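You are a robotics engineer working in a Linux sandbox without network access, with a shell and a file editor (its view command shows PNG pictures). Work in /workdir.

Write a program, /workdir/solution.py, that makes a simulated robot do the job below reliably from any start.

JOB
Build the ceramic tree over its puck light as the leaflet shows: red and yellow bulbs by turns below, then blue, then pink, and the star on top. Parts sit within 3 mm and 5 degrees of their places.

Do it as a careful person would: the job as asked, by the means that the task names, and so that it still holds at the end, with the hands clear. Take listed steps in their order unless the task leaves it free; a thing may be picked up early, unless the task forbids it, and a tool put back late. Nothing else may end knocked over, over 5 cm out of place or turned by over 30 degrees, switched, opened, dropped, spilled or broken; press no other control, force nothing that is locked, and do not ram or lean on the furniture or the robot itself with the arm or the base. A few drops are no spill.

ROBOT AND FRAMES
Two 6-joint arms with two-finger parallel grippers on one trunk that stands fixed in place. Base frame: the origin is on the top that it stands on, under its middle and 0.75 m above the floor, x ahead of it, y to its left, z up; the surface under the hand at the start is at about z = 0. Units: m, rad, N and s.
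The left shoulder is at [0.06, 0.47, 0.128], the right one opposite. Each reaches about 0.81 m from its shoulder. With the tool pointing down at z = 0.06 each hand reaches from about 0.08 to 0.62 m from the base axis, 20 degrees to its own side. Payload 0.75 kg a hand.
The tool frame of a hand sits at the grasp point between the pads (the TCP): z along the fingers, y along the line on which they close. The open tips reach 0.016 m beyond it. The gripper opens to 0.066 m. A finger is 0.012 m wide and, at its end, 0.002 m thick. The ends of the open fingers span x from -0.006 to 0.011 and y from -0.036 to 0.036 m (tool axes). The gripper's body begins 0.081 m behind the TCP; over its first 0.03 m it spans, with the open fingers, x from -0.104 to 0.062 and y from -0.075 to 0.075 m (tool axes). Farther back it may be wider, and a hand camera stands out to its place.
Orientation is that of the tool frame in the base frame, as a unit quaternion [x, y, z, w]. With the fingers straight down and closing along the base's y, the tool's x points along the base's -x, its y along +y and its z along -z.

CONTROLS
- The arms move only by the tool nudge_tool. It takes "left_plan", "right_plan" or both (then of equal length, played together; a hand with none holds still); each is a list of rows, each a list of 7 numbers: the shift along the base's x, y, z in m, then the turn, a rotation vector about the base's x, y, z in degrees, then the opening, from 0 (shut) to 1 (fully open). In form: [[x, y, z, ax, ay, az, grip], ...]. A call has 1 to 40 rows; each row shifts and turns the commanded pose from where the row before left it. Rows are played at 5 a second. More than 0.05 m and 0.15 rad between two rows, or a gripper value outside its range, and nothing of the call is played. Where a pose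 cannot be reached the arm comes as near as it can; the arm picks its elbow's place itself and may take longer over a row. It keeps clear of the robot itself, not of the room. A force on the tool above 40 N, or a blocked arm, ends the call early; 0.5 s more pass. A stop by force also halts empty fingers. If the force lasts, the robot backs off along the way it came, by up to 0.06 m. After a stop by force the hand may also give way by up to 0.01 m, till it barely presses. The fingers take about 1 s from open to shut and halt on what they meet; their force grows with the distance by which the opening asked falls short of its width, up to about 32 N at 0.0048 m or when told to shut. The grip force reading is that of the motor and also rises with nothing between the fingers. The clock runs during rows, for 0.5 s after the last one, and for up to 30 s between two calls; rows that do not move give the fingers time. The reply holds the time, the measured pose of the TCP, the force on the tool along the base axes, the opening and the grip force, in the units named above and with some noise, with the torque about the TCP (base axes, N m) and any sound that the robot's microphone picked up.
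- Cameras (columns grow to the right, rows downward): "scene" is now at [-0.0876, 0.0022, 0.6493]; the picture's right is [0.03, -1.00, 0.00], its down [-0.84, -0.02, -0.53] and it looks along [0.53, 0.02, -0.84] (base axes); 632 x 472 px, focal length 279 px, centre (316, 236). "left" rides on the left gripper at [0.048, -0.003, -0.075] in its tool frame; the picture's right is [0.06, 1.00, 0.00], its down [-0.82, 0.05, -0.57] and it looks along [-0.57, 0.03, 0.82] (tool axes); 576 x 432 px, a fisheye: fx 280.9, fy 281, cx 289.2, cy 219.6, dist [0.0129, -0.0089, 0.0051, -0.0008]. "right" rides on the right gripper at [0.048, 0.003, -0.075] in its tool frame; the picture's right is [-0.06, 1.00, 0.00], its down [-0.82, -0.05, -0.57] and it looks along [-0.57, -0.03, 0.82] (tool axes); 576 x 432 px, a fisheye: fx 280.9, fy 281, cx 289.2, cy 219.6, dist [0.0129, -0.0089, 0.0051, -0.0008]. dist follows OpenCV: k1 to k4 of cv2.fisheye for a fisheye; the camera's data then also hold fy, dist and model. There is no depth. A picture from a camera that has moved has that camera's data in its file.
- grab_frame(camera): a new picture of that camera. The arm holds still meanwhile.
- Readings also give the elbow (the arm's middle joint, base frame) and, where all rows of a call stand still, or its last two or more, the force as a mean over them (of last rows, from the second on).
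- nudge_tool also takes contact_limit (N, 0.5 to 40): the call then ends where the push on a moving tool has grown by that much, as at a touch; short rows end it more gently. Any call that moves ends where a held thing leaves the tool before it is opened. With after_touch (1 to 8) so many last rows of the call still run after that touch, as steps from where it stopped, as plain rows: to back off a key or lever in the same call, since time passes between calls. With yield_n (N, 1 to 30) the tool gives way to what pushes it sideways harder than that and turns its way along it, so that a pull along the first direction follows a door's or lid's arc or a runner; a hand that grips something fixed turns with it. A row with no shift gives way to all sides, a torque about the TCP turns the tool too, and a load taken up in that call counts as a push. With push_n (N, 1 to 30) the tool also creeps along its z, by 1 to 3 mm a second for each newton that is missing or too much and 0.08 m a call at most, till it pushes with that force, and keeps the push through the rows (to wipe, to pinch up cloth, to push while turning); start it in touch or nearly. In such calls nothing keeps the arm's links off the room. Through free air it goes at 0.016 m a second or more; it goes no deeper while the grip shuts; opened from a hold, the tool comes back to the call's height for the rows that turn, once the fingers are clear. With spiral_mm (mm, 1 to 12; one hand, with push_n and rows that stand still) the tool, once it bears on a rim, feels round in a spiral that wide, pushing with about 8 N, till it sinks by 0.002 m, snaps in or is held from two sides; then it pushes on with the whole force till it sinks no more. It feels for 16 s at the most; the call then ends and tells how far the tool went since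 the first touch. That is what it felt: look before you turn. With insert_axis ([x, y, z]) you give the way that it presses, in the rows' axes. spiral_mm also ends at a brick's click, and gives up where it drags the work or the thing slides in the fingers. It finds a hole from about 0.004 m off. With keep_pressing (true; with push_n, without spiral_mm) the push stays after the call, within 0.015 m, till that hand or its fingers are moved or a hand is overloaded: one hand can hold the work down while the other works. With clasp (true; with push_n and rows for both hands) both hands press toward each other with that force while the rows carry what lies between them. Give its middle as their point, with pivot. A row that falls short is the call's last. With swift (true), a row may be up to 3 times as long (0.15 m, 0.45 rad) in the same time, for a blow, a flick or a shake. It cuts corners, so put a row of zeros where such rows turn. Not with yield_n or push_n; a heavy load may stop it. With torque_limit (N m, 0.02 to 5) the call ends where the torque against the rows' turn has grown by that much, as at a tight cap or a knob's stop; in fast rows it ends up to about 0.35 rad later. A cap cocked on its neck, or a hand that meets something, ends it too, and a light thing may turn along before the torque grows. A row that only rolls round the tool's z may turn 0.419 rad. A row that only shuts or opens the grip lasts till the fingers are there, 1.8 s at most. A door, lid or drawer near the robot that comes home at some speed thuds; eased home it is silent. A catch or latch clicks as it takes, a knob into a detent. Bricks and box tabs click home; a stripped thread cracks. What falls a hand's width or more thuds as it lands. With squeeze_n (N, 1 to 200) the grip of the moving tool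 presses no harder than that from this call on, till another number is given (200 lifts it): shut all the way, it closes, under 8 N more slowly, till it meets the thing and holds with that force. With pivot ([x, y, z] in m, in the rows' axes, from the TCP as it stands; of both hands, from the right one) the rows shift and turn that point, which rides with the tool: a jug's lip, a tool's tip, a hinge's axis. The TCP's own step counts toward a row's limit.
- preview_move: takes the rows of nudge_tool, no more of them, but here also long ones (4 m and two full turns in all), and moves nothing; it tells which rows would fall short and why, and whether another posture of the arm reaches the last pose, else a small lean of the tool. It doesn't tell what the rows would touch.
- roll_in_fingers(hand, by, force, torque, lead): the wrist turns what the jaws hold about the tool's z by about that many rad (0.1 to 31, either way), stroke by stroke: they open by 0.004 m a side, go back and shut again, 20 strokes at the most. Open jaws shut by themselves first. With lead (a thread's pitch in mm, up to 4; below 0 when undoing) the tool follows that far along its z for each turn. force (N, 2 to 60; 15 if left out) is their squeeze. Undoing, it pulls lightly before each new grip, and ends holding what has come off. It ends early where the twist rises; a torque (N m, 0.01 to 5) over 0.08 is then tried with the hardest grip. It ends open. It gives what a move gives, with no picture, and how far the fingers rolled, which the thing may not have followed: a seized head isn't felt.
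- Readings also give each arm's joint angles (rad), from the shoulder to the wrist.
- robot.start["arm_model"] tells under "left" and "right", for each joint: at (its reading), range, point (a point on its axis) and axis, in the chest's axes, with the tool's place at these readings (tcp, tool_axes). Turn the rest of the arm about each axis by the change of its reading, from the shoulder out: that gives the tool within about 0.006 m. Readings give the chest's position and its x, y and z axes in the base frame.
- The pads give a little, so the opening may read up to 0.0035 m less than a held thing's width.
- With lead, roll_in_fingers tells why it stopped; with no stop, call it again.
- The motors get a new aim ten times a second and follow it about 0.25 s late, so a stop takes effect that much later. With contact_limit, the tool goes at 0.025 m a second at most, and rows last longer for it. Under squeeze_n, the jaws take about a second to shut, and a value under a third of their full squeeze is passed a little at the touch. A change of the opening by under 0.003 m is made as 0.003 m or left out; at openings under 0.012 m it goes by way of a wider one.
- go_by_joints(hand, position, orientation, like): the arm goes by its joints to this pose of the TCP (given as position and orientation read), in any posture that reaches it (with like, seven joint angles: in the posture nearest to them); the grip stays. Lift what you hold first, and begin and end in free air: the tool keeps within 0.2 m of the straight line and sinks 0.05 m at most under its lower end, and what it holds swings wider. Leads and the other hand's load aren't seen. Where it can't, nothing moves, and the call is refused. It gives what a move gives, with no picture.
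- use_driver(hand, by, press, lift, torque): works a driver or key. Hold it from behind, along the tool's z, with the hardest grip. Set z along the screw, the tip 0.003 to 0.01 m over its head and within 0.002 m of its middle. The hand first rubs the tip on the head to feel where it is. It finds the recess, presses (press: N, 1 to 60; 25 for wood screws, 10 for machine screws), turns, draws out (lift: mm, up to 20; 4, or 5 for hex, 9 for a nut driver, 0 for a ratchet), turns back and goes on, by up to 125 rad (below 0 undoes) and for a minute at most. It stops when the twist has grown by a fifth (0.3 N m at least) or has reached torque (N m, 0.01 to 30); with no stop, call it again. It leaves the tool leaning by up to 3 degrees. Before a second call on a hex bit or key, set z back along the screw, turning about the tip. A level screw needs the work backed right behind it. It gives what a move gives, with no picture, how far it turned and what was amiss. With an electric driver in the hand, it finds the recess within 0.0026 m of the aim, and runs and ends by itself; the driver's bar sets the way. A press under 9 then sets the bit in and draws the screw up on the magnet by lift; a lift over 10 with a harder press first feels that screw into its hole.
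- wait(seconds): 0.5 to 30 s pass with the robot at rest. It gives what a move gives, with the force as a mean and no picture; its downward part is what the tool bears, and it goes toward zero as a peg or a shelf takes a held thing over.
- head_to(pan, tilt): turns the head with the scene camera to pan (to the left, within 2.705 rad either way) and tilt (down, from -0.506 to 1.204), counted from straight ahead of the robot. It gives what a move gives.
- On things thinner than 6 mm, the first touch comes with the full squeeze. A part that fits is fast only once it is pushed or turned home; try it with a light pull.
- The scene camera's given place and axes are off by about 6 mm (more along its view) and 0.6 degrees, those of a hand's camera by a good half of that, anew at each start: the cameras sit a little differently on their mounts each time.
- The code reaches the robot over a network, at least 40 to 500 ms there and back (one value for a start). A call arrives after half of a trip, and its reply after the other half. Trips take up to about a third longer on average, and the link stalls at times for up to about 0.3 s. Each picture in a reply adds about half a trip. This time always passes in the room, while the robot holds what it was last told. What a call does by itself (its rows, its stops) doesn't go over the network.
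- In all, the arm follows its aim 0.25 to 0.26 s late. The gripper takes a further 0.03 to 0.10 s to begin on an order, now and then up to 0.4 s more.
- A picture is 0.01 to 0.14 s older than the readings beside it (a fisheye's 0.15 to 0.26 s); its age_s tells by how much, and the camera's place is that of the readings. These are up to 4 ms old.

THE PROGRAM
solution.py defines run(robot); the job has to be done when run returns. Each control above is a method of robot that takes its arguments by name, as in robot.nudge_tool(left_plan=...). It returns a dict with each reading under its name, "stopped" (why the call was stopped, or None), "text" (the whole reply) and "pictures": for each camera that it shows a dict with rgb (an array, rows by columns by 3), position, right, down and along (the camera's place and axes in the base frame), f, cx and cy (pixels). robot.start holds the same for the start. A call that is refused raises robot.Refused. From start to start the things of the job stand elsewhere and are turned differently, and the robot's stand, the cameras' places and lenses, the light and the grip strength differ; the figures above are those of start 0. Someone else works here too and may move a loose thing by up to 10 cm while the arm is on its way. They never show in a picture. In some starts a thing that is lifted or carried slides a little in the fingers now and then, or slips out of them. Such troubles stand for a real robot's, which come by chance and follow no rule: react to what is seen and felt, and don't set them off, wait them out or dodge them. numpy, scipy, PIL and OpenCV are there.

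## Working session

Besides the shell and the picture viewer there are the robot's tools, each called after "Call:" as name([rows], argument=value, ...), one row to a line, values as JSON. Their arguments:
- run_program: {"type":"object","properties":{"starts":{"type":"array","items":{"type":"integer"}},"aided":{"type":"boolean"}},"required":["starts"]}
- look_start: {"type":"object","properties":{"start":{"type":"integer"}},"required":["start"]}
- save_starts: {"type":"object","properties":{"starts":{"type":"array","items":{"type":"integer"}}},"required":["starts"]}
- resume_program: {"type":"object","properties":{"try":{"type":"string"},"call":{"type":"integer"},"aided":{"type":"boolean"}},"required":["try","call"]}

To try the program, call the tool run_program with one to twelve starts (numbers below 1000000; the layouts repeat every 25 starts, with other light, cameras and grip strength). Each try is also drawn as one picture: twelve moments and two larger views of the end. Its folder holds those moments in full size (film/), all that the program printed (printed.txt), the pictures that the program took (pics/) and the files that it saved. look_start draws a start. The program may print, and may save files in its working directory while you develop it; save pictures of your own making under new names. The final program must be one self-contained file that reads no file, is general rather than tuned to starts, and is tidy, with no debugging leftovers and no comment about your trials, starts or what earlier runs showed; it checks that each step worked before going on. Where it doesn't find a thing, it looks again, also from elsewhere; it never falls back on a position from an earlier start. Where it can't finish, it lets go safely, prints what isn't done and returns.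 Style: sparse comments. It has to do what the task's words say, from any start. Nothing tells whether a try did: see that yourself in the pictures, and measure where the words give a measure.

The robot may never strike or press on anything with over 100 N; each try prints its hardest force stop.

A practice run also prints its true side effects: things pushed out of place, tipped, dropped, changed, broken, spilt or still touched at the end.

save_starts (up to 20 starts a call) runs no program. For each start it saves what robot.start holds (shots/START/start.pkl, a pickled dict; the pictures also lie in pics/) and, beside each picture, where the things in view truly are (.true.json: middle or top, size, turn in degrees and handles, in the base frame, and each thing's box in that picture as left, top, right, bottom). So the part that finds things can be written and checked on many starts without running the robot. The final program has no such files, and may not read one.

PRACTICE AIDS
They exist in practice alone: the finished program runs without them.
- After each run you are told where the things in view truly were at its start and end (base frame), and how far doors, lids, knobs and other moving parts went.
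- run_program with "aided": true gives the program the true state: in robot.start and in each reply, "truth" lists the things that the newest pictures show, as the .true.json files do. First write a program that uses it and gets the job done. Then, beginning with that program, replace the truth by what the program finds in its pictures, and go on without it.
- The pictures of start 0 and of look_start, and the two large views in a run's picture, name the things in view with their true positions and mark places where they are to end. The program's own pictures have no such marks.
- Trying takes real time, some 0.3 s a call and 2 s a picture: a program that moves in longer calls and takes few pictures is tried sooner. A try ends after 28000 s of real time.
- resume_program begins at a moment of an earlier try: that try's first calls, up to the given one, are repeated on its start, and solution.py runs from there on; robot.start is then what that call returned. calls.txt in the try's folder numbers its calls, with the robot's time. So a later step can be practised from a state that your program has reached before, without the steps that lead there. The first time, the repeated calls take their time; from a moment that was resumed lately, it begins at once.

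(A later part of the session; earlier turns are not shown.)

```bash
cd /workdir; ls; wc -l src/*.py
```

```text
build.sh
dev
mk.sh
mont.py
pics
runs
shots
solution.py
src
start0
truth.py
v
zoom.py
  293 src/a_core.py
  135 src/b_calib.py
  226 src/c_arm.py
  166 src/d_holes.py
  205 src/d_parts.py
  200 src/e_scene.py
   71 src/f_room.py
  332 src/g_bench.py
  230 src/h_job.py
  268 src/i_tree.py
 2126 total
```

```bash
cd /workdir; cat src/a_core.py src/b_calib.py src/c_arm.py
```

```text
"""Builds the ceramic tree: puck light, three tiers, fourteen bulbs and the star.

Each arm calibrates its joint offsets and camera mount on the holes of the tiers and the rack.
Poses named in this file are true poses in the base frame (4 x 4); only Arm deals in readings.
"""
import re
from contextlib import suppress
from functools import cached_property, partial

import cv2
import numpy as np
from scipy import ndimage
from scipy.spatial.transform import Rotation

cv2.setNumThreads(1)

MM = 0.001
DEG = np.pi / 180
UP = np.array([0.0, 0.0, 1.0])
FULL_OPENING = 0.066
TIP = 0.016
WOOD = np.array([200, 172, 130], np.float32)


class Trouble(Exception):
    """A step went wrong and may be tried again."""


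class OutOfReach(Trouble):
    """A move was not made."""


class GiveUp(Exception):
    """The job cannot be finished."""


# ---------------------------------------------------------------- geometry

def rot(v):
    return cv2.Rodrigues(np.asarray(v, float))[0]


def rotvec(R):
    return Rotation.from_matrix(R).as_rotvec()


def frame(p=(0, 0, 0), R=None):
    T = np.eye(4)
    T[:3, 3] = p
    if R is not None:
        T[:3, :3] = R
    return T


def inv(T):
    return frame(-T[:3, :3].T @ T[:3, 3], T[:3, :3].T)


def apply(T, X):
    return np.asarray(X) @ T[:3, :3].T + T[:3, 3]


def shifted(T, d):
    return frame(T[:3, 3] + d, T[:3, :3])


def nudged(T, x):
    """T shifted by x[:3] and turned about its own origin by x[3:]."""
    return frame(T[:3, 3] + x[:3], rot(x[3:]) @ T[:3, :3])


def difference(A, B):
    return np.r_[A[:3, 3] - B[:3, 3], rotvec(A[:3, :3] @ B[:3, :3].T)]


def upright(p, yaw=0.0):
    return frame(p, rot([0, 0, yaw]))


def tool_pose(p, yaw, pitch=0.0):
    """Fingers down, the camera looking toward yaw; pitch swings the fingers that way too."""
    return frame(p, rot([0, 0, yaw]) @ rot([0, -pitch, 0]) @ np.diag([-1.0, 1.0, -1.0]))


def yaw_of(T):
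    return np.arctan2(T[1, 0] - T[0, 1], T[0, 0] + T[1, 1])


def tilt_of(T):
    return np.arccos(np.clip(T[2, 2], -1, 1))


def wrap(a, period=2 * np.pi):
    return (a + period / 2) % period - period / 2


def norm(v):
    return np.linalg.norm(v, axis=-1)


def unit(v):
    return v / (norm(v)[..., None] + 1e-12)


def heading(a):
    return np.stack([np.cos(a), np.sin(a), 0 * a], -1)


def circle(r, z, n):
    return r * heading(np.arange(n) * 2 * np.pi / n) + z * UP


def derivative(f, x, f0, step=1e-6):
    return np.stack([(f(x + d) - f0) / step for d in step * np.eye(len(x))], -1)


class Chain:
    """Kinematics of one arm."""
    JOINTS = [0, 1, 3, 4, 5, 6]

    def __init__(self, model, chest):
        self.zero = np.array(model['at'])[self.JOINTS]
        self.range = np.array(model['range'])[self.JOINTS]
        self.points = np.array(model['point'])[self.JOINTS] + chest
        self.axes = unit(np.array(model['axis'])[self.JOINTS])
        axes = Rotation.from_matrix(np.array(model['tool_axes']).T).as_matrix()
        self.tool = frame(np.array(model['tcp']) + chest, axes)
        self.shoulder = self.points[1]

    def solve(self, q):
        """The tool's pose, its Jacobian and the joints' places."""
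        R, t = np.eye(3), np.zeros(3)
        axes, points = np.empty((6, 3)), np.empty((6, 3))
        for i in range(6):
            axes[i], points[i] = R @ self.axes[i], R @ self.points[i] + t
            R = R @ rot(self.axes[i] * (q[i] - self.zero[i]))
            t = points[i] - R @ self.points[i]
        T = frame(t, R) @ self.tool
        return T, np.vstack([np.cross(axes, T[:3, 3] - points).T, axes.T]), points

    def pose(self, q):
        return self.solve(q)[0]

    def joints(self, T, q):
        """Joint angles near q that give the pose T, or None."""
        for _ in range(25):
            now, J, _ = self.solve(q)
            e = np.r_[T[:3, 3] - now[:3, 3], cv2.Rodrigues(T[:3, :3] @ now[:3, :3].T)[0].ravel()]
            if np.abs(e).max() < 2e-5:
                return q
            d = np.linalg.solve(J.T @ J + 1e-6 * np.eye(6), J.T @ e)
            q = q + d * min(1.0, 0.4 / np.abs(d).max())
        return None

    def posture(self, T, stretch):
        """The elbow-up joint angles for the pose T, or None."""
        upper, fore = norm(self.points[2] - self.shoulder), norm(self.points[4] - self.points[2])
        reach = T[:3, 3] - norm(self.tool[:3, 3] - self.points[4]) * T[:3, 2] - self.shoulder
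        span = norm(reach)
        if not 0.09 < span < stretch * (upper + fore) or norm(reach[:2]) < 0.07:
            return None
        bend = np.arccos(span / (upper + fore))
        q = np.array([np.sign(self.axes[0, 2]) * np.arctan2(reach[1], reach[0]),
                      np.pi / 2 - np.arctan2(reach[2], norm(reach[:2])) - bend, 2 * bend, 0, 0, 0])
        for joint, column in ((4, 2), (3, 2), (5, 0)):
            now, J, _ = self.solve(q)
            axis, a, b = J[3:, joint], now[:3, column], T[:3, column]
            if joint == 4:
                q[4] = np.arccos(np.clip(J[3:, 3] @ b * np.sign(J[3:, 3] @ a), -1, 1))
            else:
                q[joint] = np.arctan2(np.cross(a, b) @ axis, a @ b - (a @ axis) * (b @ axis))
        return self.joints(T, q)

    def margin(self, q):
        return min((q - self.range[:, 0]).min(), (self.range[:, 1] - q).min())


# ---------------------------------------------------------------- pictures

class View:
    """A picture with the pose of its camera."""

    def __init__(self, picture, T=None):
        self.rgb = picture['rgb']
        self.focal = np.array([picture['f'], picture.get('fy', picture['f'])])
        self.centre = np.array([picture['cx'], picture['cy']])
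        self.dist = np.array(picture['dist']) if picture.get('model') == 'fisheye' else None
        axes = np.array([picture['right'], picture['down'], picture['along']]).T
        self.T = frame(picture['position'], Rotation.from_matrix(axes).as_matrix()) if T is None else T

    @property
    def eye(self):
        return self.T[:3, 3]

    @cached_property
    def colours(self):
        """The picture, balanced so that the table top has the colour WOOD."""
        h, w = self.rgb.shape[:2]
        uv = np.mgrid[4:w:8, 4:h:8].reshape(2, -1).T
        X, c = self.on_level(uv, 0.0), self.rgb[uv[:, 1], uv[:, 0]].astype(np.float32)
        a, b = chroma(c)
        wood = (np.abs(X[:, 0] - 0.25) < 0.3) & (np.abs(X[:, 1]) < 0.55) & (np.hypot(a, b) < 0.17) & (c[:, 1] > 60)
        return self.rgb * (WOOD / np.median(c[wood], axis=0) if wood.sum() > 40 else np.float32(1))

    @cached_property
    def masks(self):
        return colour_masks(self.colours)

    def steepness(self, p):
        return unit(self.eye - p)[..., 2]

    def _stretch(self, angle):
        a = angle * angle
        k = self.dist
        return 1 + a * (k[0] + a * (k[1] + a * (k[2] + a * k[3])))

    def project(self, X, T=None):
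        T = self.T if T is None else T
        d = (np.asarray(X) - T[:3, 3]) @ T[:3, :3]
        if self.dist is None:
            return self.centre + self.focal * d[..., :2] / np.maximum(d[..., 2:], 1e-3)
        r = np.hypot(d[..., 0], d[..., 1]) + 1e-12
        angle = np.minimum(np.arctan2(r, d[..., 2]), 1.6)
        return self.centre + self.focal * d[..., :2] * (angle * self._stretch(angle) / r)[..., None]

    def rays(self, uv):
        m = (np.asarray(uv, float) - self.centre) / self.focal
        if self.dist is None:
            d = unit(np.concatenate([m, np.ones_like(m[..., :1])], -1))
        else:
            r = norm(m)[..., None] + 1e-12
            angle = r / self._stretch(r / self._stretch(r))
            d = np.concatenate([m / r * np.sin(angle), np.cos(angle)], -1)
        return d @ self.T[:3, :3].T

    def on_level(self, uv, z):
        d = self.rays(uv)
        return self.eye + d * (z - self.eye[2]) / np.minimum(d[..., 2:], -1e-3)

    def inside(self, uv, border=3):
        h, w = self.rgb.shape[:2]
        ok = (uv[..., 0] > border) & (uv[..., 0] < w - 1 - border)
        ok &= (uv[..., 1] > border) & (uv[..., 1] < h - 1 - border)
        return ok if self.dist is None else ok & (norm(uv - self.centre) < 1.02 * self.focal[0] - border)

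    def flatten(self, image, T, half, step):
        """The image as seen on the xy plane of T (rows along x), and where that is in view."""
        g = np.arange(-half, half + step / 2, step)
        X = np.stack([*np.meshgrid(g, g, indexing='ij'), np.zeros((len(g), len(g)))], -1)
        uv = self.project(apply(T, X)).astype(np.float32)
        return cv2.remap(image, uv[..., 0], uv[..., 1], cv2.INTER_LINEAR), self.inside(uv), X


def chroma(colours):
    """How much redder and how much bluer than wood."""
    c = np.log(colours + 8) - np.log(WOOD + 8)
    return c[..., 0] - c[..., 1], c[..., 2] - c[..., 1]


def sample(image, uv):
    at = [uv[..., 1].ravel(), uv[..., 0].ravel()]
    return ndimage.map_coordinates(image, at, order=1, mode='nearest').reshape(uv.shape[:-1])


def find_edges(image, uv, normals, reach):
    """Offset and strength of the steepest rise along each normal."""
    t = np.arange(-reach - 2, reach + 2.01, 0.5)
    v = sample(image, uv[:, None] + normals[:, None] * t[:, None])
    rise, t = v[:, 4:] - v[:, :-4], t[2:-2]
    k, rows = rise[:, 2:-2].argmax(1) + 2, np.arange(len(uv))
    near = np.stack([rise[rows, k + j] for j in range(-2, 3)], 1)
    w = np.clip(near - 0.3 * near[:, 2:3], 0, None) + 1e-9
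    return t[k] + 0.5 * (w @ np.arange(-2, 3)) / w.sum(1), near[:, 2]


def fit_outline(image, outline, x, sigma, reaches, least, mean=None):
    """Moves the parameters x until outline(x), pixels with normals, lies on rising edges.

    Returns them with their information matrix and the share of the outline that was found.
    """
    start, prior = x.copy() if mean is None else mean, np.diag(np.asarray(sigma, float) ** -2)
    for reach in reaches:
        uv, normals = outline(x)
        offset, strength = find_edges(image, uv, normals, reach)
        J = np.einsum('nij,ni->nj', derivative(lambda y: outline(y)[0], x, uv), normals)
        step = np.zeros(len(x))
        for scale in (reach, reach / 2, reach / 4, reach / 5):
            w = (strength > least) / (1 + ((offset - J @ step) / scale) ** 2)
            H = J.T @ (J * w[:, None]) + prior
            step = np.linalg.solve(H, J.T @ (w * offset) + prior @ (start - x))
        x = x + step
    return x, H, np.mean((strength > least) & (np.abs(offset - J @ step) < 0.8))


# ---------------------------------------------------------------- calibration

# Straight edges of a fingertip in the tool frame, y counted from half the opening.
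FINGER_EDGES = np.array([[[14.85, 15.99, -16.3], [9.49, 3.96, 10.9]],
                         [[4.08, -0.02, 16.0], [-0.02, -0.03, 16.0]],
                         [[-2.25, 0.20, 13.6], [-12.28, 2.98, -14.0]]]) * MM


def locate_camera(picture, nominal, opening):
    """The hand camera's true place in the tool frame, as a change of the nominal one."""
    view = View(picture)
    grey = np.minimum(view.rgb.mean(2, dtype=np.float32), 200)
    points, along = [], []
    for side in (1, -1):
        for (a, b), n in zip((FINGER_EDGES + [0, opening / 2, 0]) * [1, side, 1], (14, 6, 14)):
            points.append(np.linspace(a, b, n))
            along.append(np.tile(side * (b - a), (n, 1)))
    points, along = np.vstack(points), np.vstack(along)

    def outline(x):
        T = nudged(nominal, x)
        uv = view.project(points, T)
        d = unit(view.project(points + along * MM, T) - uv)
        return uv, np.c_[-d[:, 1], d[:, 0]]

    sight = unit(TIP * UP - nominal[:3, 3])
    shifts = np.mgrid[-39:40:3, -39:40:3].reshape(2, -1).T
    dark, best = np.minimum(grey, 130), (-np.inf, None)
    for nearer in np.arange(-14, 15, 2) * MM:
        uv, normals = outline(np.r_[sight * nearer, 0, 0, 0])
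        uv = uv + shifts[:, None]
        score = (sample(dark, uv + 3 * normals) - sample(dark, uv - 3 * normals)).mean(1)
        if score.max() > best[0]:
            aside = nominal[:3, :2] @ (shifts[score.argmax()] / view.focal) * (0.1 - nearer)
            best = score.max(), np.r_[sight * nearer - aside, 0, 0, 0]
    x, H, share = fit_outline(grey, outline, best[1], [6 * MM] * 3 + [0.25 * DEG] * 3, (8, 5, 3, 3), 15)
    return (x, H) if share > 0.7 else None


class Body:
    """A thing with holes; its pose is estimated together with the calibration."""

    def __init__(self, calibration, T, sigma):
        self.calibration, self.origin = calibration, T
        self.index = calibration.extend(sigma)

    @property
    def T(self):
        return nudged(self.origin, self.calibration.x[self.index])


class Calibration:
    """Least squares over every sighting: joint offsets, camera mounts and the poses of bodies."""
    JOINT_SIGMA = np.array([1.2, 0.6, 0.8, 3.0, 2.5, 1.2]) * DEG
    MOUNT_SIGMA = np.array([4 * MM] * 3 + [0.25 * DEG] * 3)
    POSE_NOISE = np.array([0.25 * MM] * 3 + [0.07 * DEG] * 3)
    PIXEL_NOISE = 0.25

    def __init__(self):
        self.x, self.sigma = np.zeros(0), np.zeros(0)
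        self.priors, self.sightings = [], []
        self.covariance = np.zeros((0, 0))

    def extend(self, sigma):
        n = len(self.x)
        self.x, self.sigma = np.r_[self.x, np.zeros(len(sigma))], np.r_[self.sigma, sigma]
        grown = np.diag(self.sigma ** 2)
        grown[:n, :n] = self.covariance
        self.covariance = grown
        return np.arange(n, len(self.x))

    def _linearise(self, s):
        arm, view, x = s['arm'], s['view'], self.x
        tool, J, _ = arm.chain.solve(s['q'] + x[arm.index[:6]])
        camera = tool @ nudged(arm.nominal_mount, x[arm.index[6:]])
        X = np.vstack([apply(body.T, points) for body, points in s['parts']])
        uv = view.project(X, camera)
        by_point = derivative(lambda d: view.project(X + d, camera), np.zeros(3), uv)

        def by_motion(about, rows=slice(None)):
            turn = np.cross((X[rows] - about)[:, None], by_point[rows])
            return np.concatenate([by_point[rows], turn], -1).reshape(-1, 6)

        by_camera = -by_motion(camera[:3, 3])
        blocks = [-by_motion(tool[:3, 3]) @ J, by_camera @ np.kron(np.eye(2), tool[:3, :3])]
        first = 0
        for body, points in s['parts']:
            block = np.zeros((uv.size, 6))
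            block[2 * first:2 * (first + len(points))] = by_motion(body.T[:3, 3], slice(first, first + len(points)))
            blocks.append(block)
            first += len(points)
        noise = (by_camera * self.POSE_NOISE ** 2) @ by_camera.T + self.PIXEL_NOISE ** 2 * np.eye(uv.size)
        whiten = np.linalg.inv(np.linalg.cholesky(noise))
        s['index'] = np.concatenate([arm.index] + [body.index for body, _ in s['parts']])
        s['J'], s['r'] = whiten @ np.hstack(blocks), whiten @ (s['uv'] - uv).ravel()
        s['at'] = x[s['index']].copy()

    def _solve(self):
        for _ in range(8):
            H = np.diag(self.sigma ** -2)
            b, cost = -H @ self.x, np.sum((self.x / self.sigma) ** 2)
            for index, mean, information in self.priors:
                H[np.ix_(index, index)] += information
                b[index] += information @ (mean - self.x[index])
            for s in self.sightings:
                if 'at' not in s or np.abs(self.x[s['index']] - s['at']).max() > 0.002:
                    self._linearise(s)
                r = s['r'] - s['J'] @ (self.x[s['index']] - s['at'])
                H[np.ix_(s['index'], s['index'])] += s['J'].T @ s['J']
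                b[s['index']] += s['J'].T @ r
                cost += r @ r
            self.covariance = np.linalg.inv(H)
            step = self.covariance @ b
            self.x = self.x + step
            if np.abs(step).max() < 0.001:
                break
        return cost - b @ step

    def add_prior(self, index, mean, information):
        self.priors.append((index, mean, information))
        self._solve()

    def add(self, arm, view, parts, uv):
        """Takes in the holes seen in a picture, unless they contradict what is known."""
        before, x, covariance = self._solve(), self.x.copy(), self.covariance
        lens = View.__new__(View)
        lens.focal, lens.centre, lens.dist = view.focal, view.centre, view.dist
        self.sightings.append(dict(arm=arm, view=lens, q=view.q, parts=parts, uv=uv))
        if self._solve() - before < 40 + 4 * uv.size:
            return True
        self.sightings.pop()
        self.x, self.covariance = x, covariance
        return False


# ---------------------------------------------------------------- arm

class Lag:
    """A Kalman filter for how far the joints come to rest from their aim.

    Its state: a shift and turn of the robot's own aim, each joint's friction, the sag, a local rest, and the load.
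    """
    SIGMA = np.array([2, 2, 4, 15, 6, 5, 0.8, 3, 1.5, 1, 1, 1, 10, 8, 50, 50, 1.5, 5, 3.5, 1.5, 3, 2.5, 0]) * MM
    SCATTER = np.array([1.5, 2.0, 2.0, 2.2, 2.2, 2.2]) * MM

    def __init__(self, chain):
        self.chain = chain
        self.x = np.r_[1.5, 0, -7, 0, 15, 0, 2.7, 18, 6, 2.8, 3, 3.3, 45, 19, 100, 30, np.zeros(7)] * MM
        self.P = np.diag(self.SIGMA ** 2)

    @property
    def friction(self):
        return self.x[6:12]

    def terms(self, q, way):
        T, J, joints = self.chain.solve(q)
        back = np.linalg.solve(J.T @ J + 1e-5 * np.eye(6), J.T)
        levers = np.cross(J[3:].T, apply(T, [-0.01, 0, -0.1]) - joints)[:, 2]
        return np.hstack([back[:, :3], back[:, 3:] @ T[:3, :3], np.diag(way), np.diag(levers)[:, 1:5], np.eye(6),
                          (J[2] * [0, 1, 0.3, 1, 2, 0])[:, None]])

    def lead(self, q, way):
        return self.terms(q, way) @ self.x

    def doubt(self, shift, turn):
        self.P[:6, :6] += np.diag(np.repeat([shift, turn], 3) ** 2)

    def bear(self, weight):
        if weight or self.x[-1]:
            self.doubt(0.002, 0.003)
        self.P[-1], self.P[:, -1] = 0, 0
        self.x[-1], self.P[-1, -1] = weight, (0.4 * weight) ** 2

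    def wander(self, travel):
        keep = np.r_[np.ones(16), np.full(6, np.exp(-0.02 - travel / 0.6)), 1]
        self.x, self.P = self.x * keep, self.P * np.outer(keep, keep) + np.diag(self.SIGMA ** 2 * (1 - keep ** 2))

    def learn(self, q, way, error):
        moved = way != 0
        H = self.terms(q, way)[moved]
        surprise = error[moved] - H @ self.x
        if moved.any() and np.abs(surprise).max() > 0.03:
            self.doubt(0.005, 0.01)
        gain = self.P @ H.T @ np.linalg.inv(H @ self.P @ H.T + np.diag(self.SCATTER[moved] ** 2))
        self.x, self.P = self.x + gain @ surprise, self.P - gain @ H @ self.P


class Arm:
    """One arm, moved in true poses. It leads each joint by the lag that friction and weight cause."""

    def __init__(self, robot, side, calibration):
        self.robot, self.side, self.calibration = robot, side, calibration
        start = robot.start
        self.chain = Chain(start['arm_model'][side], np.array(start['chest position'], float))
        self.index = calibration.extend(np.r_[Calibration.JOINT_SIGMA, Calibration.MOUNT_SIGMA])
        self.read(start)
        self.nominal_mount = inv(self.chain.pose(self.q)) @ View(start['pictures'][side]).T
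        self.opening = self.width
        self.thing, self.held, self.refused = None, None, []
        self.aim, self.lag = self.q, Lag(self.chain)

    def read(self, reply):
        q = np.array(reply[self.side + '_joint angles'])[Chain.JOINTS]
        T, J, _ = self.chain.solve(q)
        miss = np.array(reply[self.side + '_position']) - T[:3, 3]
        self.q = q + J[:3].T @ np.linalg.solve(J[:3] @ J[:3].T + 0.03 * np.eye(3), miss)
        self.width = reply[self.side + '_gripper_width']
        self.force = np.array(reply[self.side + '_wrist_force'])
        self.reply = reply

    @property
    def offsets(self):
        return self.calibration.x[self.index[:6]]

    @property
    def mount(self):
        return nudged(self.nominal_mount, self.calibration.x[self.index[6:]])

    @property
    def T(self):
        return self.chain.pose(self.q + self.offsets)

    @property
    def place(self):
        return self.T[:3, 3]

    @property
    def load(self):
        return np.zeros((0, 3)) if self.thing is None else apply(self.held, self.thing.points)

    def azimuth(self, p):
        return np.arctan2(*(p - self.chain.shoulder)[1::-1])

    def joints_for(self, T, margin=0.08):
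        """Joint readings for a true pose, or None."""
        q = self.chain.posture(T, 1 - margin / 6)
        if q is None:
            return None
        q = q - self.offsets
        return q if self.chain.margin(q) > margin and abs(q[3]) < 2.4 and q[4] > 0.2 + 2 * margin else None

    def path(self, poses, stride=0.032, start=None):
        """Joint readings along straight lines through true poses."""
        q = self.q if start is None else start
        path = []
        for T in poses:
            goal = self.joints_for(T, 0.02)
            if goal is None:
                raise OutOfReach('a pose is out of reach of the %s arm' % self.side)
            a, b = q + self.offsets, goal + self.offsets
            first = self.chain.pose(a)
            between = [self.chain.pose(a + (b - a) * s) for s in np.linspace(0, 1, 5)]
            turn = sum(norm(difference(A, B)[3:]) for A, B in zip(between, between[1:]))
            n = int(np.ceil(max(norm(T[:3, 3] - first[:3, 3]) / stride, turn / 0.125, 1e-3)))
            for s in np.arange(1, n) / n:
                guess = a + (b - a) * s
                line = frame(first[:3, 3] * (1 - s) + T[:3, 3] * s, self.chain.pose(guess)[:3, :3])
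                exact = self.chain.joints(line, guess)
                path.append((guess if exact is None or self.chain.margin(exact) < 0.05 else exact) - self.offsets)
            path += [goal, goal]
            q = goal
        return path[:-1]

    def aims(self, path):
        """The joints' aims along a path, and the way that each joint goes last."""
        aims, last, way = [], self.q, np.zeros(6)
        for q in path:
            way = np.where(np.abs(q - last) > 4e-4, np.sign(q - last), way)
            aims.append(q + self.lag.lead(q, way))
            last = q
        return aims, way

    def rows(self, aims, split=True):
        rows, T = [], self.chain.pose(self.aim)
        for q in aims:
            goal = self.chain.pose(q)
            d = difference(goal, T)
            n = int(np.ceil(max(norm(d[:3]) / 0.049, norm(d[3:]) / 0.148, 1e-3))) if split else 1
            rows += [[*(d[:3] / n).tolist(), *np.degrees(d[3:] / n).tolist(), float(self.opening / FULL_OPENING)]] * n
            T = goal
        return rows

    def near_body(self, q):
        T, _, joints = self.chain.solve(q)
        ends = np.array([T[:2, 3], joints[4, :2]])
        return norm(ends - self.chain.shoulder[:2]).min() < 0.21 or norm(ends).min() < 0.16

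    def allows(self, path, skip=0):
        """Whether the robot's guard against touching itself lets the arm follow a path, its first poses aside."""
        if not any(self.near_body(q) for q in path[skip:]):
            return True
        aims = self.aims(path)[0][::-1 - len(path) // 40][::-1]
        text = self.robot.preview_move(**{self.side + '_plan': self.rows(aims, False)})['text']
        short = re.search(r'short: row (\d+, )*(\d+)', text)
        return not short or int(short.group(2)) <= skip

    def reaches(self, T):
        """Whether the arm may come down to a pose, and a little nearer to the body than that."""
        nearest = min((self.chain.shoulder, np.zeros(3)), key=lambda p: norm((p - T[:3, 3])[:2]))
        T = shifted(T, 0.0015 * unit((nearest - T[:3, 3]) * [1, 1, 0]))
        path = [self.joints_for(shifted(T, z * UP), 0.02) for z in (0.16, 0.08, 0.04, 0.02, 0)]
        path = [q for q in path if q is not None]
        approach = [self.q + (path[0] - self.q) * s for s in (0.25, 0.5, 0.75) if path]
        return len(path) > 1 and self.allows(approach + path, len(path) + 1)

    def follow(self, path, opening=None, rest=1, free=True, **options):
        """Plays joint readings. Unless free, the tool may touch, and nothing is learnt of the lag."""
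        if path:
            self.lag.wander(np.abs(path[-1] - self.q)[1:5].max())
            if not self.allows(path):
                self.refused.append(self.chain.pose(path[-1] + self.offsets))
                raise OutOfReach('the %s arm would come too near the body' % self.side)
        self.opening = min(self.opening if opening is None else opening, FULL_OPENING)
        aims, way = self.aims(path)
        # A joint creeps on for as long as its aim leads it, so the last row takes the lead back.
        easy = aims[-1] - 0.8 * way * self.lag.friction if aims else self.aim
        rows = self.rows(aims + (aims[-1:] or [easy]) * rest + [easy])
        for i in range(0, len(rows), 40):
            self.read(self.robot.nudge_tool(**{self.side + '_plan': rows[i:i + 40]}, **options))
            if self.reply['stopped']:
                self.aim, self.lag.x[:6] = self.q, 0
                self.lag.doubt(0.003, 0.005)
                raise Trouble('the %s arm was stopped: %s' % (self.side, self.reply['stopped']))
        self.aim = easy
        if aims and free:
            self.check_arrival(path[-1])
            self.lag.learn(self.q, way, aims[-1] - self.q)

    def check_arrival(self, goal):
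        if norm(difference(self.chain.pose(self.q), self.chain.pose(goal)) * [1, 1, 0.6, 0.2, 0.2, 0.2]) < 0.018:
            return
        if norm(self.force) < 8:
            # Nothing holds the arm back, so the robot has changed its own aim.
            self.aim = self.q + self.lag.lead(self.q, np.zeros(6))
            self.lag.doubt(0.005, 0.01)
        raise Trouble('the %s arm did not arrive' % self.side)

    def move(self, *poses, stride=0.032, **options):
        self.follow(self.path(poses, stride), **options)

    def grip(self, opening, rest=0, **options):
        self.follow([], opening, rest, **options)

    def hold(self, thing, held=None):
        self.thing, self.held = thing, held
        self.lag.bear(thing.sag if thing else 0.0)

    def look(self):
        return HandView(self.robot.grab_frame(camera=self.side)['pictures'][self.side], self)


class HandView(View):
    def __init__(self, picture, arm):
        super().__init__(picture)
        self.arm, self.q, self.width = arm, arm.q, arm.width
        self.refresh()

    def refresh(self):
        self.tool = self.arm.chain.pose(self.q + self.arm.offsets)
        self.T = self.tool @ self.arm.mount
```

```bash
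cd /workdir; cat src/d_holes.py src/d_parts.py
```

```text
# ---------------------------------------------------------------- holes

def ring_samples(image, radius, n=12):
    pad = int(radius) + 1
    padded, (h, w) = np.pad(image, pad, mode='edge'), image.shape
    steps = np.round(circle(radius, 0, n)[:, :2]).astype(int) + pad
    return np.stack([padded[i:i + h, j:j + w] for i, j in steps])


def peaks(score, least, size):
    found = np.argwhere((score == ndimage.maximum_filter(score, size)) & (score > least))
    return found[np.argsort(-score[tuple(found.T)])]


def find_holes(view, plane, half, white=True):
    """Pixels of the peg holes in a plane: those of white sockets, or those of the rack."""
    dark = view.colours.max(2)
    bright = view.colours.min(2) if white else view.colours[..., 0]
    flat, seen, X = view.flatten(np.dstack([dark, bright]), plane, half, MM)
    flat = cv2.GaussianBlur(flat, (0, 0), 0.8)
    rim = ring_samples(flat[..., 1] * seen, 5.6).min(0)
    found = []
    for i, j in peaks((rim - 1.3 * flat[..., 0]) * (rim > 120), 12, 9)[:20]:
        T = shifted(plane, plane[:3, :3] @ X[i, j])
        for _ in range(3):
            patch, _, Y = view.flatten(dark, T, 5 * MM, 0.25 * MM)
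            r = norm(Y)
            low, high = patch[r < 2 * MM].min(), np.median(patch[r > 4.5 * MM])
            weight = np.clip((0.62 * high + 0.38 * low - patch) / (0.35 * max(high - low, 1)), 0, 1) * (r < 4.3 * MM)
            if weight.sum() < 20:
                break
            T = shifted(T, plane[:3, :3] @ np.average(Y, (0, 1), weight[..., None] + 0 * Y))
        else:
            uv = view.project(T[:3, 3])
            if all(norm(uv - other) > 3 for other in found):
                found.append(uv)
    return np.array(found).reshape(-1, 2)


def on_plane(view, uv, plane):
    """Where pixels lie in the xy plane of a frame, in that frame."""
    eye, d = apply(inv(plane), view.eye), view.rays(uv) @ plane[:3, :3]
    return eye + d * eye[2] / np.maximum(-d[..., 2:], 1e-3)


def match_holes(view, holes, guess, reach, turn, tolerance, white=True):
    """Finds a pattern of holes near a guessed pose: its pose, which holes are seen, and their pixels."""
    plane = guess @ frame(holes[0, 2] * UP)
    uv = find_holes(view, plane, norm(holes[:, :2]).max() + reach + 0.012, white)
    if not len(uv):
        return guess, np.zeros(0, int), uv
    eye, flat = apply(inv(plane), view.eye), np.array([1, 1j, 0])
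    seen, model = on_plane(view, uv, plane) @ flat, holes @ flat
    scale = eye[2] / (eye[2] - holes[:, 2] + holes[0, 2])
    level = model[holes[:, 2] == holes[0, 2]]
    a, b, m, n = np.meshgrid(seen, seen, level, level)
    alike = (np.abs(np.abs(b - a) - np.abs(n - m)) < tolerance) & (a != b) & (m != n)
    a, b, m, n = a[alike], b[alike], m[alike], n[alike]
    angle = np.r_[0, np.angle((b - a) / (n - m))]
    shift = np.r_[0, (a + b) / 2 - np.exp(1j * angle[1:]) * (m + n) / 2]
    near = (np.abs(angle) <= turn) & (np.abs(shift) < reach)
    angle, shift = angle[near], shift[near]
    expected = eye @ flat + (shift[:, None] + np.exp(1j * angle)[:, None] * model - eye @ flat) * scale
    distance = np.abs(expected[..., None] - seen) / tolerance
    score = np.where(distance.min(2) < 1, 1 - 0.4 * distance.min(2), 0).sum(1) - 0.5 * np.abs(shift) / reach
    k = score.argmax()
    which = np.flatnonzero(distance[k].min(1) < 1)
    return guess @ upright([shift[k].real, shift[k].imag, 0], angle[k]), which, uv[distance[k].argmin(1)[which]]


# ---------------------------------------------------------------- outlines

def lathe(profile, n=24):
    """Points on a solid of revolution, from (radius, height) pairs in mm."""
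    return np.vstack([circle(r * MM, z * MM, n) for r, z in profile])


def silhouette(view, T, parts, spacing=2.0):
    """Points of a solid's outline, in its own frame, and their normals in the picture. Each part is convex."""
    pixels = [view.project(apply(T, part)).astype(np.float32) for part in parts]
    hulls = [cv2.convexHull(uv, returnPoints=False).ravel() for uv in pixels]
    points, normals = [], []
    for k, (part, uv, hull) in enumerate(zip(parts, pixels, hulls)):
        loop = np.r_[hull, hull[0]]
        length = np.r_[0, np.cumsum(norm(np.diff(uv[loop], axis=0)))]
        t = np.linspace(0, length[-1], int(np.clip(length[-1] / spacing, 12, 90)), endpoint=False)
        X = np.stack([np.interp(t, length, part[loop, i]) for i in range(3)], 1)
        at = view.project(apply(T, X))
        along = unit(np.roll(at, -1, 0) - np.roll(at, 1, 0))
        free = np.ones(len(X), bool)
        for j in range(len(parts)):
            if j != k:
                free &= np.array([cv2.pointPolygonTest(pixels[j][hulls[j]], p, True) < -1.5 for p in at.tolist()])
        points.append(X[free])
        normals.append(np.c_[along[free, 1], -along[free, 0]])
    return np.vstack(points), np.vstack(normals)


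def fit_solid(view, image, parts, start, freedom, reaches, least):
    """Fits a solid's outline to edges that rise outward. Rows of freedom are its likely shifts and turns.

    Returns the pose and the share of the outline that was found.
    """
    x, T, share = np.zeros(len(freedom)), start, 0.0
    for reach in reaches:
        points, normals = silhouette(view, T, parts)
        seen = view.inside(view.project(apply(T, points)))
        if seen.mean() < 0.5:
            return T, 0.0
        points, normals = points[seen], normals[seen]

        def outline(y):
            return view.project(apply(nudged(start, y[:-1] @ freedom), points)) + y[-1] * normals, normals

        y, _, share = fit_outline(image, outline, np.r_[x, 0], np.r_[np.ones(len(x)), 0.3], [reach], least,
                                  np.zeros(len(x) + 1))
        x, T = y[:-1], nudged(start, y[:-1] @ freedom)
    return T, share


def fit_points(view, X, uv, T, freedom):
    """The pose near T that puts points of a thing on their pixels, and the worst miss."""
    def miss(x):
        return (view.project(apply(nudged(T, x @ freedom), X)) - uv).ravel() / 0.4

    x = np.zeros(len(freedom))
    for _ in range(4):
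        r = miss(x)
        J = derivative(miss, x, r)
        x = x - np.linalg.solve(J.T @ J + np.eye(len(x)), J.T @ r + x)
    return nudged(T, x @ freedom), 0.4 * np.abs(miss(x)).max()


def stencil(view, T, parts, shape, corner=(0, 0)):
    canvas = np.zeros(shape, np.uint8)
    for part in parts:
        hull = cv2.convexHull(np.round((view.project(apply(T, part)) - corner) * 8).astype(np.int32))
        cv2.fillConvexPoly(canvas, hull, 1, shift=3)
    return canvas


def match_solid(view, mask, parts, T, reach, across=UP):
    """Shifts a solid across an axis, by up to reach, until it best covers a patch of the mask. Gives score and pose."""
    X = apply(T, np.vstack(parts))
    centre, uv = X.mean(0), view.project(X)
    if not view.inside(view.project(centre)):
        return 0.0, T
    corner = np.floor(uv.min(0)) - 5
    size = (np.ceil(uv.max(0)) + 6 - corner).astype(int)
    inside = stencil(view, T, parts, size[::-1], corner)
    band = cv2.dilate(inside, np.ones((7, 7))) - cv2.dilate(inside, np.ones((3, 3)))
    kernel = (inside / inside.sum() - 0.8 * band / band.sum()).astype(np.float32)
    pixels = int(reach * view.focal[0] / norm(centre - view.eye)) + 1
    window = cv2.warpAffine(mask.astype(np.float32), np.c_[np.eye(2), pixels - corner], tuple((size + 2 * pixels).tolist()))
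    _, score, _, at = cv2.minMaxLoc(cv2.matchTemplate(window, kernel, cv2.TM_CCORR))
    ray = view.rays(view.project(centre) + at - pixels)
    return score, shifted(T, view.eye + ray * ((centre - view.eye) @ across) / (ray @ across) - centre)


def freedoms(shifts, turns=(0, 0, 0), R=np.eye(3), lever=np.zeros(3)):
    """Likely shifts (mm) along and turns (degrees) about the columns of R; lever leads from the pivot to the origin."""
    rows = np.r_[np.array(shifts) * MM, np.array(turns) * DEG][:, None] * np.kron(np.eye(2), R.T)
    rows[:, :3] += np.cross(rows[:, 3:], lever)
    return rows[norm(rows) > 0]


# ---------------------------------------------------------------- the parts

def star_parts():
    angle = np.pi / 2 + np.arange(10) * np.pi / 5
    rim = np.where(np.arange(10) % 2, 8.3, 20.1)[:, None] * np.c_[0 * angle, np.cos(angle), np.sin(angle)]
    kites = [np.array([rim[k - 1], rim[k], rim[k + 1], [0, 0, 0]]) + 34 * UP for k in range(0, 10, 2)]
    return [np.vstack([kite + [3.6, 0, 0], kite - [3.6, 0, 0]]) * MM for kite in kites] + [lathe([(5.2, 10), (5.2, 26)], 12)]


PEG = 0.010
PEG_PART = lathe([(2.2, 0), (2.2, 10)], 12)
RACK_TOP = 0.0175
RACK_HALF = np.array([0.059, 0.103])
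RACK_HOLES = np.array([[0.042 * i, 0.042 * j, RACK_TOP] for i in range(-1, 2) for j in range(-2, 3)])
COLLAR = [lathe([(28, 35.3), (28, 49), (24.6, 52)], 48)]
COLLAR_TOP = np.array([[0, 0, 0.052]])
BASE_SEAT = 0.035
SOCKET_TOP = 0.0022
PAD = np.array([0.002, 0, 0.0105])
SPIN = 12 * DEG
PLAY = 0.016


def block(T, radius, top, half=(0, 0)):
    """An obstacle: a rounded box that stands on the table."""
    return [T[0, 3], T[1, 3], yaw_of(T), *half, radius, top]


class Thing:
    """Something whose pose is first only rough, and later measured or estimated as a Body.

    Its frame has z along its axis and the origin at its lower end. It is on the table, in a hand or in the tree.
    """
    symmetry, spins, sag, lying, socket = 1.5 * SPIN, np.arange(20) * 1.5 * SPIN, 0.0, False, None
    pitches = {0: 0, 10: 0.4, 20: 1.0, -15: 1.4, 28: 2.0, 35: 3.0, -28: 3.0, 45: 5.0}

    def __init__(self, name, holes=None):
        self.name, self.holes = name, holes
        self.put(None)

    @property
    def T(self):
        return self.rough if self.body is None else self.body.T

    @property
    def place(self):
        return self.T[:3, 3]

    def put(self, T, sure=False, where='table'):
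        self.rough, self.body, self.sure, self.where = T, None, sure, where

    def blocks(self):
        slack = 0 if self.sure else 0.012
        return [block(self.T, r * MM + slack, self.place[2] + z * MM) for r, z in self.steps]

    @property
    def points(self):
        return lathe([(self.steps[0][0], 0)] + self.steps, 16)

    @property
    def hulls(self):
        return [Thing.points.fget(self)]

    @property
    def middle(self):
        return apply(self.T, self.steps[-1][1] * MM / 2 * UP)

    def span(self, grasp):
        return self.width

    def grasp(self, spin, pitch, edge=0.0):
        """The tool's pose in the thing's frame; edge moves the hold toward the camera's side of the pads."""
        T = tool_pose((0, 0, 0), spin, pitch * DEG)
        return shifted(T, self.grip_height * UP - T[:3, :3] @ (PAD + [edge, 0, 0]))

    def grasps(self):
        """Cost and the tool's poses, for each pitch of the hand."""
        return [(cost, [self.grasp(spin, pitch) for spin in self.spins]) for pitch, cost in self.pitches.items()]


class Base(Thing):
    steps = [(66, 15), (62, 24), (55, 31), (48, 36), (28, 52)]


class Puck(Thing):
    steps = [(18.3, 30), (12, 35)]
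    lens = [lathe([(12.05, 29.7), (10.3, 33)], 36)]
    width, grip_height, squeeze, entry, sag = 0.0366, 0.026, 15, 0.017, 0.007


class Rack(Thing):
    steps, search = [(59, 17.5)], 0.02

    def blocks(self):
        return [block(self.T, 0.001 if self.sure else 0.012, RACK_TOP, RACK_HALF)]

    def covers(self, p, margin=0.0):
        return (np.abs(apply(inv(self.T), p)[:2]) < RACK_HALF + margin).all()


class Tier(Thing):
    squeeze, entry, search, spins = 28, 0.017, 0.05, np.arange(30) * SPIN

    def __init__(self, name, colours, ring, hole_height, foot, top, shoulder, neck, height):
        self.sockets = circle(ring * MM, hole_height * MM, len(colours))
        super().__init__(name, self.sockets)
        self.colours, self.symmetry = colours, 2 * np.pi / len(colours)
        self.radius, self.shoulder, self.width = foot * MM, shoulder * MM, 2 * neck * MM
        self.grip_height, self.sag = self.shoulder + 0.010, 0.42 * self.radius
        self.steps = [(foot + (top - foot) * k / 8, shoulder * (k + 1) / 9) for k in range(9)] + [(neck, height)]

    def blocks(self):
        if not self.sure:
            return super().blocks() + [block(self.T, norm(self.sockets[0, :2]) + 0.02, self.place[2] + 0.016)]
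        return super().blocks() + [block(frame(p), 0.0095, p[2] + SOCKET_TOP) for p in apply(self.T, self.sockets)]

    @property
    def hulls(self):
        return [lathe([(self.radius / MM, 0), self.steps[-2]], 16), lathe([(self.width / 2 / MM, 0), self.steps[-1]], 12)]

    @property
    def points(self):
        return np.vstack([lathe([(self.radius / MM, 0)], 24)] + [p * [1, 1, 0] + circle(0.0095, 0, 6) for p in self.sockets])


class Ornament(Thing):
    """A bulb or the star. It stands on its peg, or lies with its x axis down."""
    squeeze, entry = 10, PEG

    @property
    def lying(self):
        return self.T[2, 2] < 0.5

    @property
    def middle(self):
        return apply(self.T, self.centre * UP)

    def span(self, grasp):
        return self.size[np.abs(grasp[:3, 1]).argmax()]

    def laid(self, place, yaw):
        """Its pose on its side, with its middle over a place and its tip toward yaw."""
        R = rot([0, 0, yaw]) @ rot([0, np.pi / 2, 0])
        return frame(place + self.width / 2 * UP - self.centre * R[:, 2], R)

    def side_grasp(self, yaw, pitch, height):
        """A grasp of it as it lies, raised until the fingertips just clear what it lies on."""
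        T = tool_pose((0, 0, 0), yaw * DEG, pitch * DEG)
        T = shifted(T, -T[:3, :3] @ PAD)
        T = shifted(T, max(0.001 - self.width / 2 - apply(T, FINGER)[:, 2].min(), 0) * UP)
        return shifted(frame(R=rot([0, -np.pi / 2, 0])) @ T, height * UP)

    def grasps(self):
        if not self.lying:
            return super().grasps()
        return [(cost, [self.side_grasp(180, pitch, self.waist)]) for pitch, cost in {48: 0, 42: 0.7, 53: 1.0, 36: 2.0}.items()]

    def flat_grasps(self):
        """Grasps for carrying it on its side: across it, from end to end, or askew, so that the fingers turn it."""
        ways = [(0, 0, self.waist), (180, 0, self.waist), (90, 4, self.size[2] / 2), (270, 4, self.size[2] / 2)]
        ways += [(yaw + skew, abs(skew) / 8, self.waist) for yaw in (0, 180) for skew in (-30, -15, 15, 30)]
        return sorted([(abs(pitch) / 20 + cost, [self.side_grasp(yaw, pitch, height)])
                       for yaw, cost, height in ways for pitch in (0, 20, -20, 35, -35)], key=lambda t: t[0])

    def blocks(self):
        if not self.sure:
            return [block(self.T, self.size[1] / 2 + 0.012, self.size[2] + 0.01)]
        if not self.lying:
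            return self.standing_blocks()
        along = upright(apply(self.T, self.size[2] / 2 * UP), np.arctan2(self.T[1, 2], self.T[0, 2]))
        return [block(along, self.size[1] / 2, self.place[2] + 0.0062, ((self.size[2] - self.size[1]) / 2, 0))]


class Bulb(Ornament):
    steps = [(2.2, 10), (6.1, 12), (6.1, 24)]
    parts = hulls = [lathe([(4.8, 10), (6.1, 11.3), (6.1, 24), (4.7, 29), (2.8, 33), (0.9, 36.5)]), PEG_PART]
    size, width, least_quality = (0.0122, 0.0122, 0.0365), 0.0122, 0.6
    centre, grip_height, waist = 0.021, 0.020, 0.020

    def __init__(self, colour):
        super().__init__(colour + ' bulb')
        self.colour = colour

    def grasps(self):
        spare = [(6 + k, [self.grasp(spin, -12, k * 0.003) for spin in self.spins]) for k in (1, 2)]
        return super().grasps() + spare * (not self.lying)

    def standing_blocks(self):
        return [block(self.T, 0.0062, self.place[2] + 0.029), block(self.T, 0.004, self.place[2] + 0.037)]


class Star(Ornament):
    colour, symmetry, spins = 'yellow', np.pi, (np.pi / 2, -np.pi / 2)
    parts = hulls = star_parts() + [PEG_PART]
    size, width, least_quality = (0.0073, 0.0382, 0.054), 0.0073, 0.42
    centre, grip_height, waist = 0.031, 0.037, 0.040

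    @property
    def points(self):
        return np.vstack(self.parts[:5] + [PEG_PART[::3]])

    def standing_blocks(self):
        return [block(self.T, 0.005, self.place[2] + 0.054, (0, 0.016))]
```

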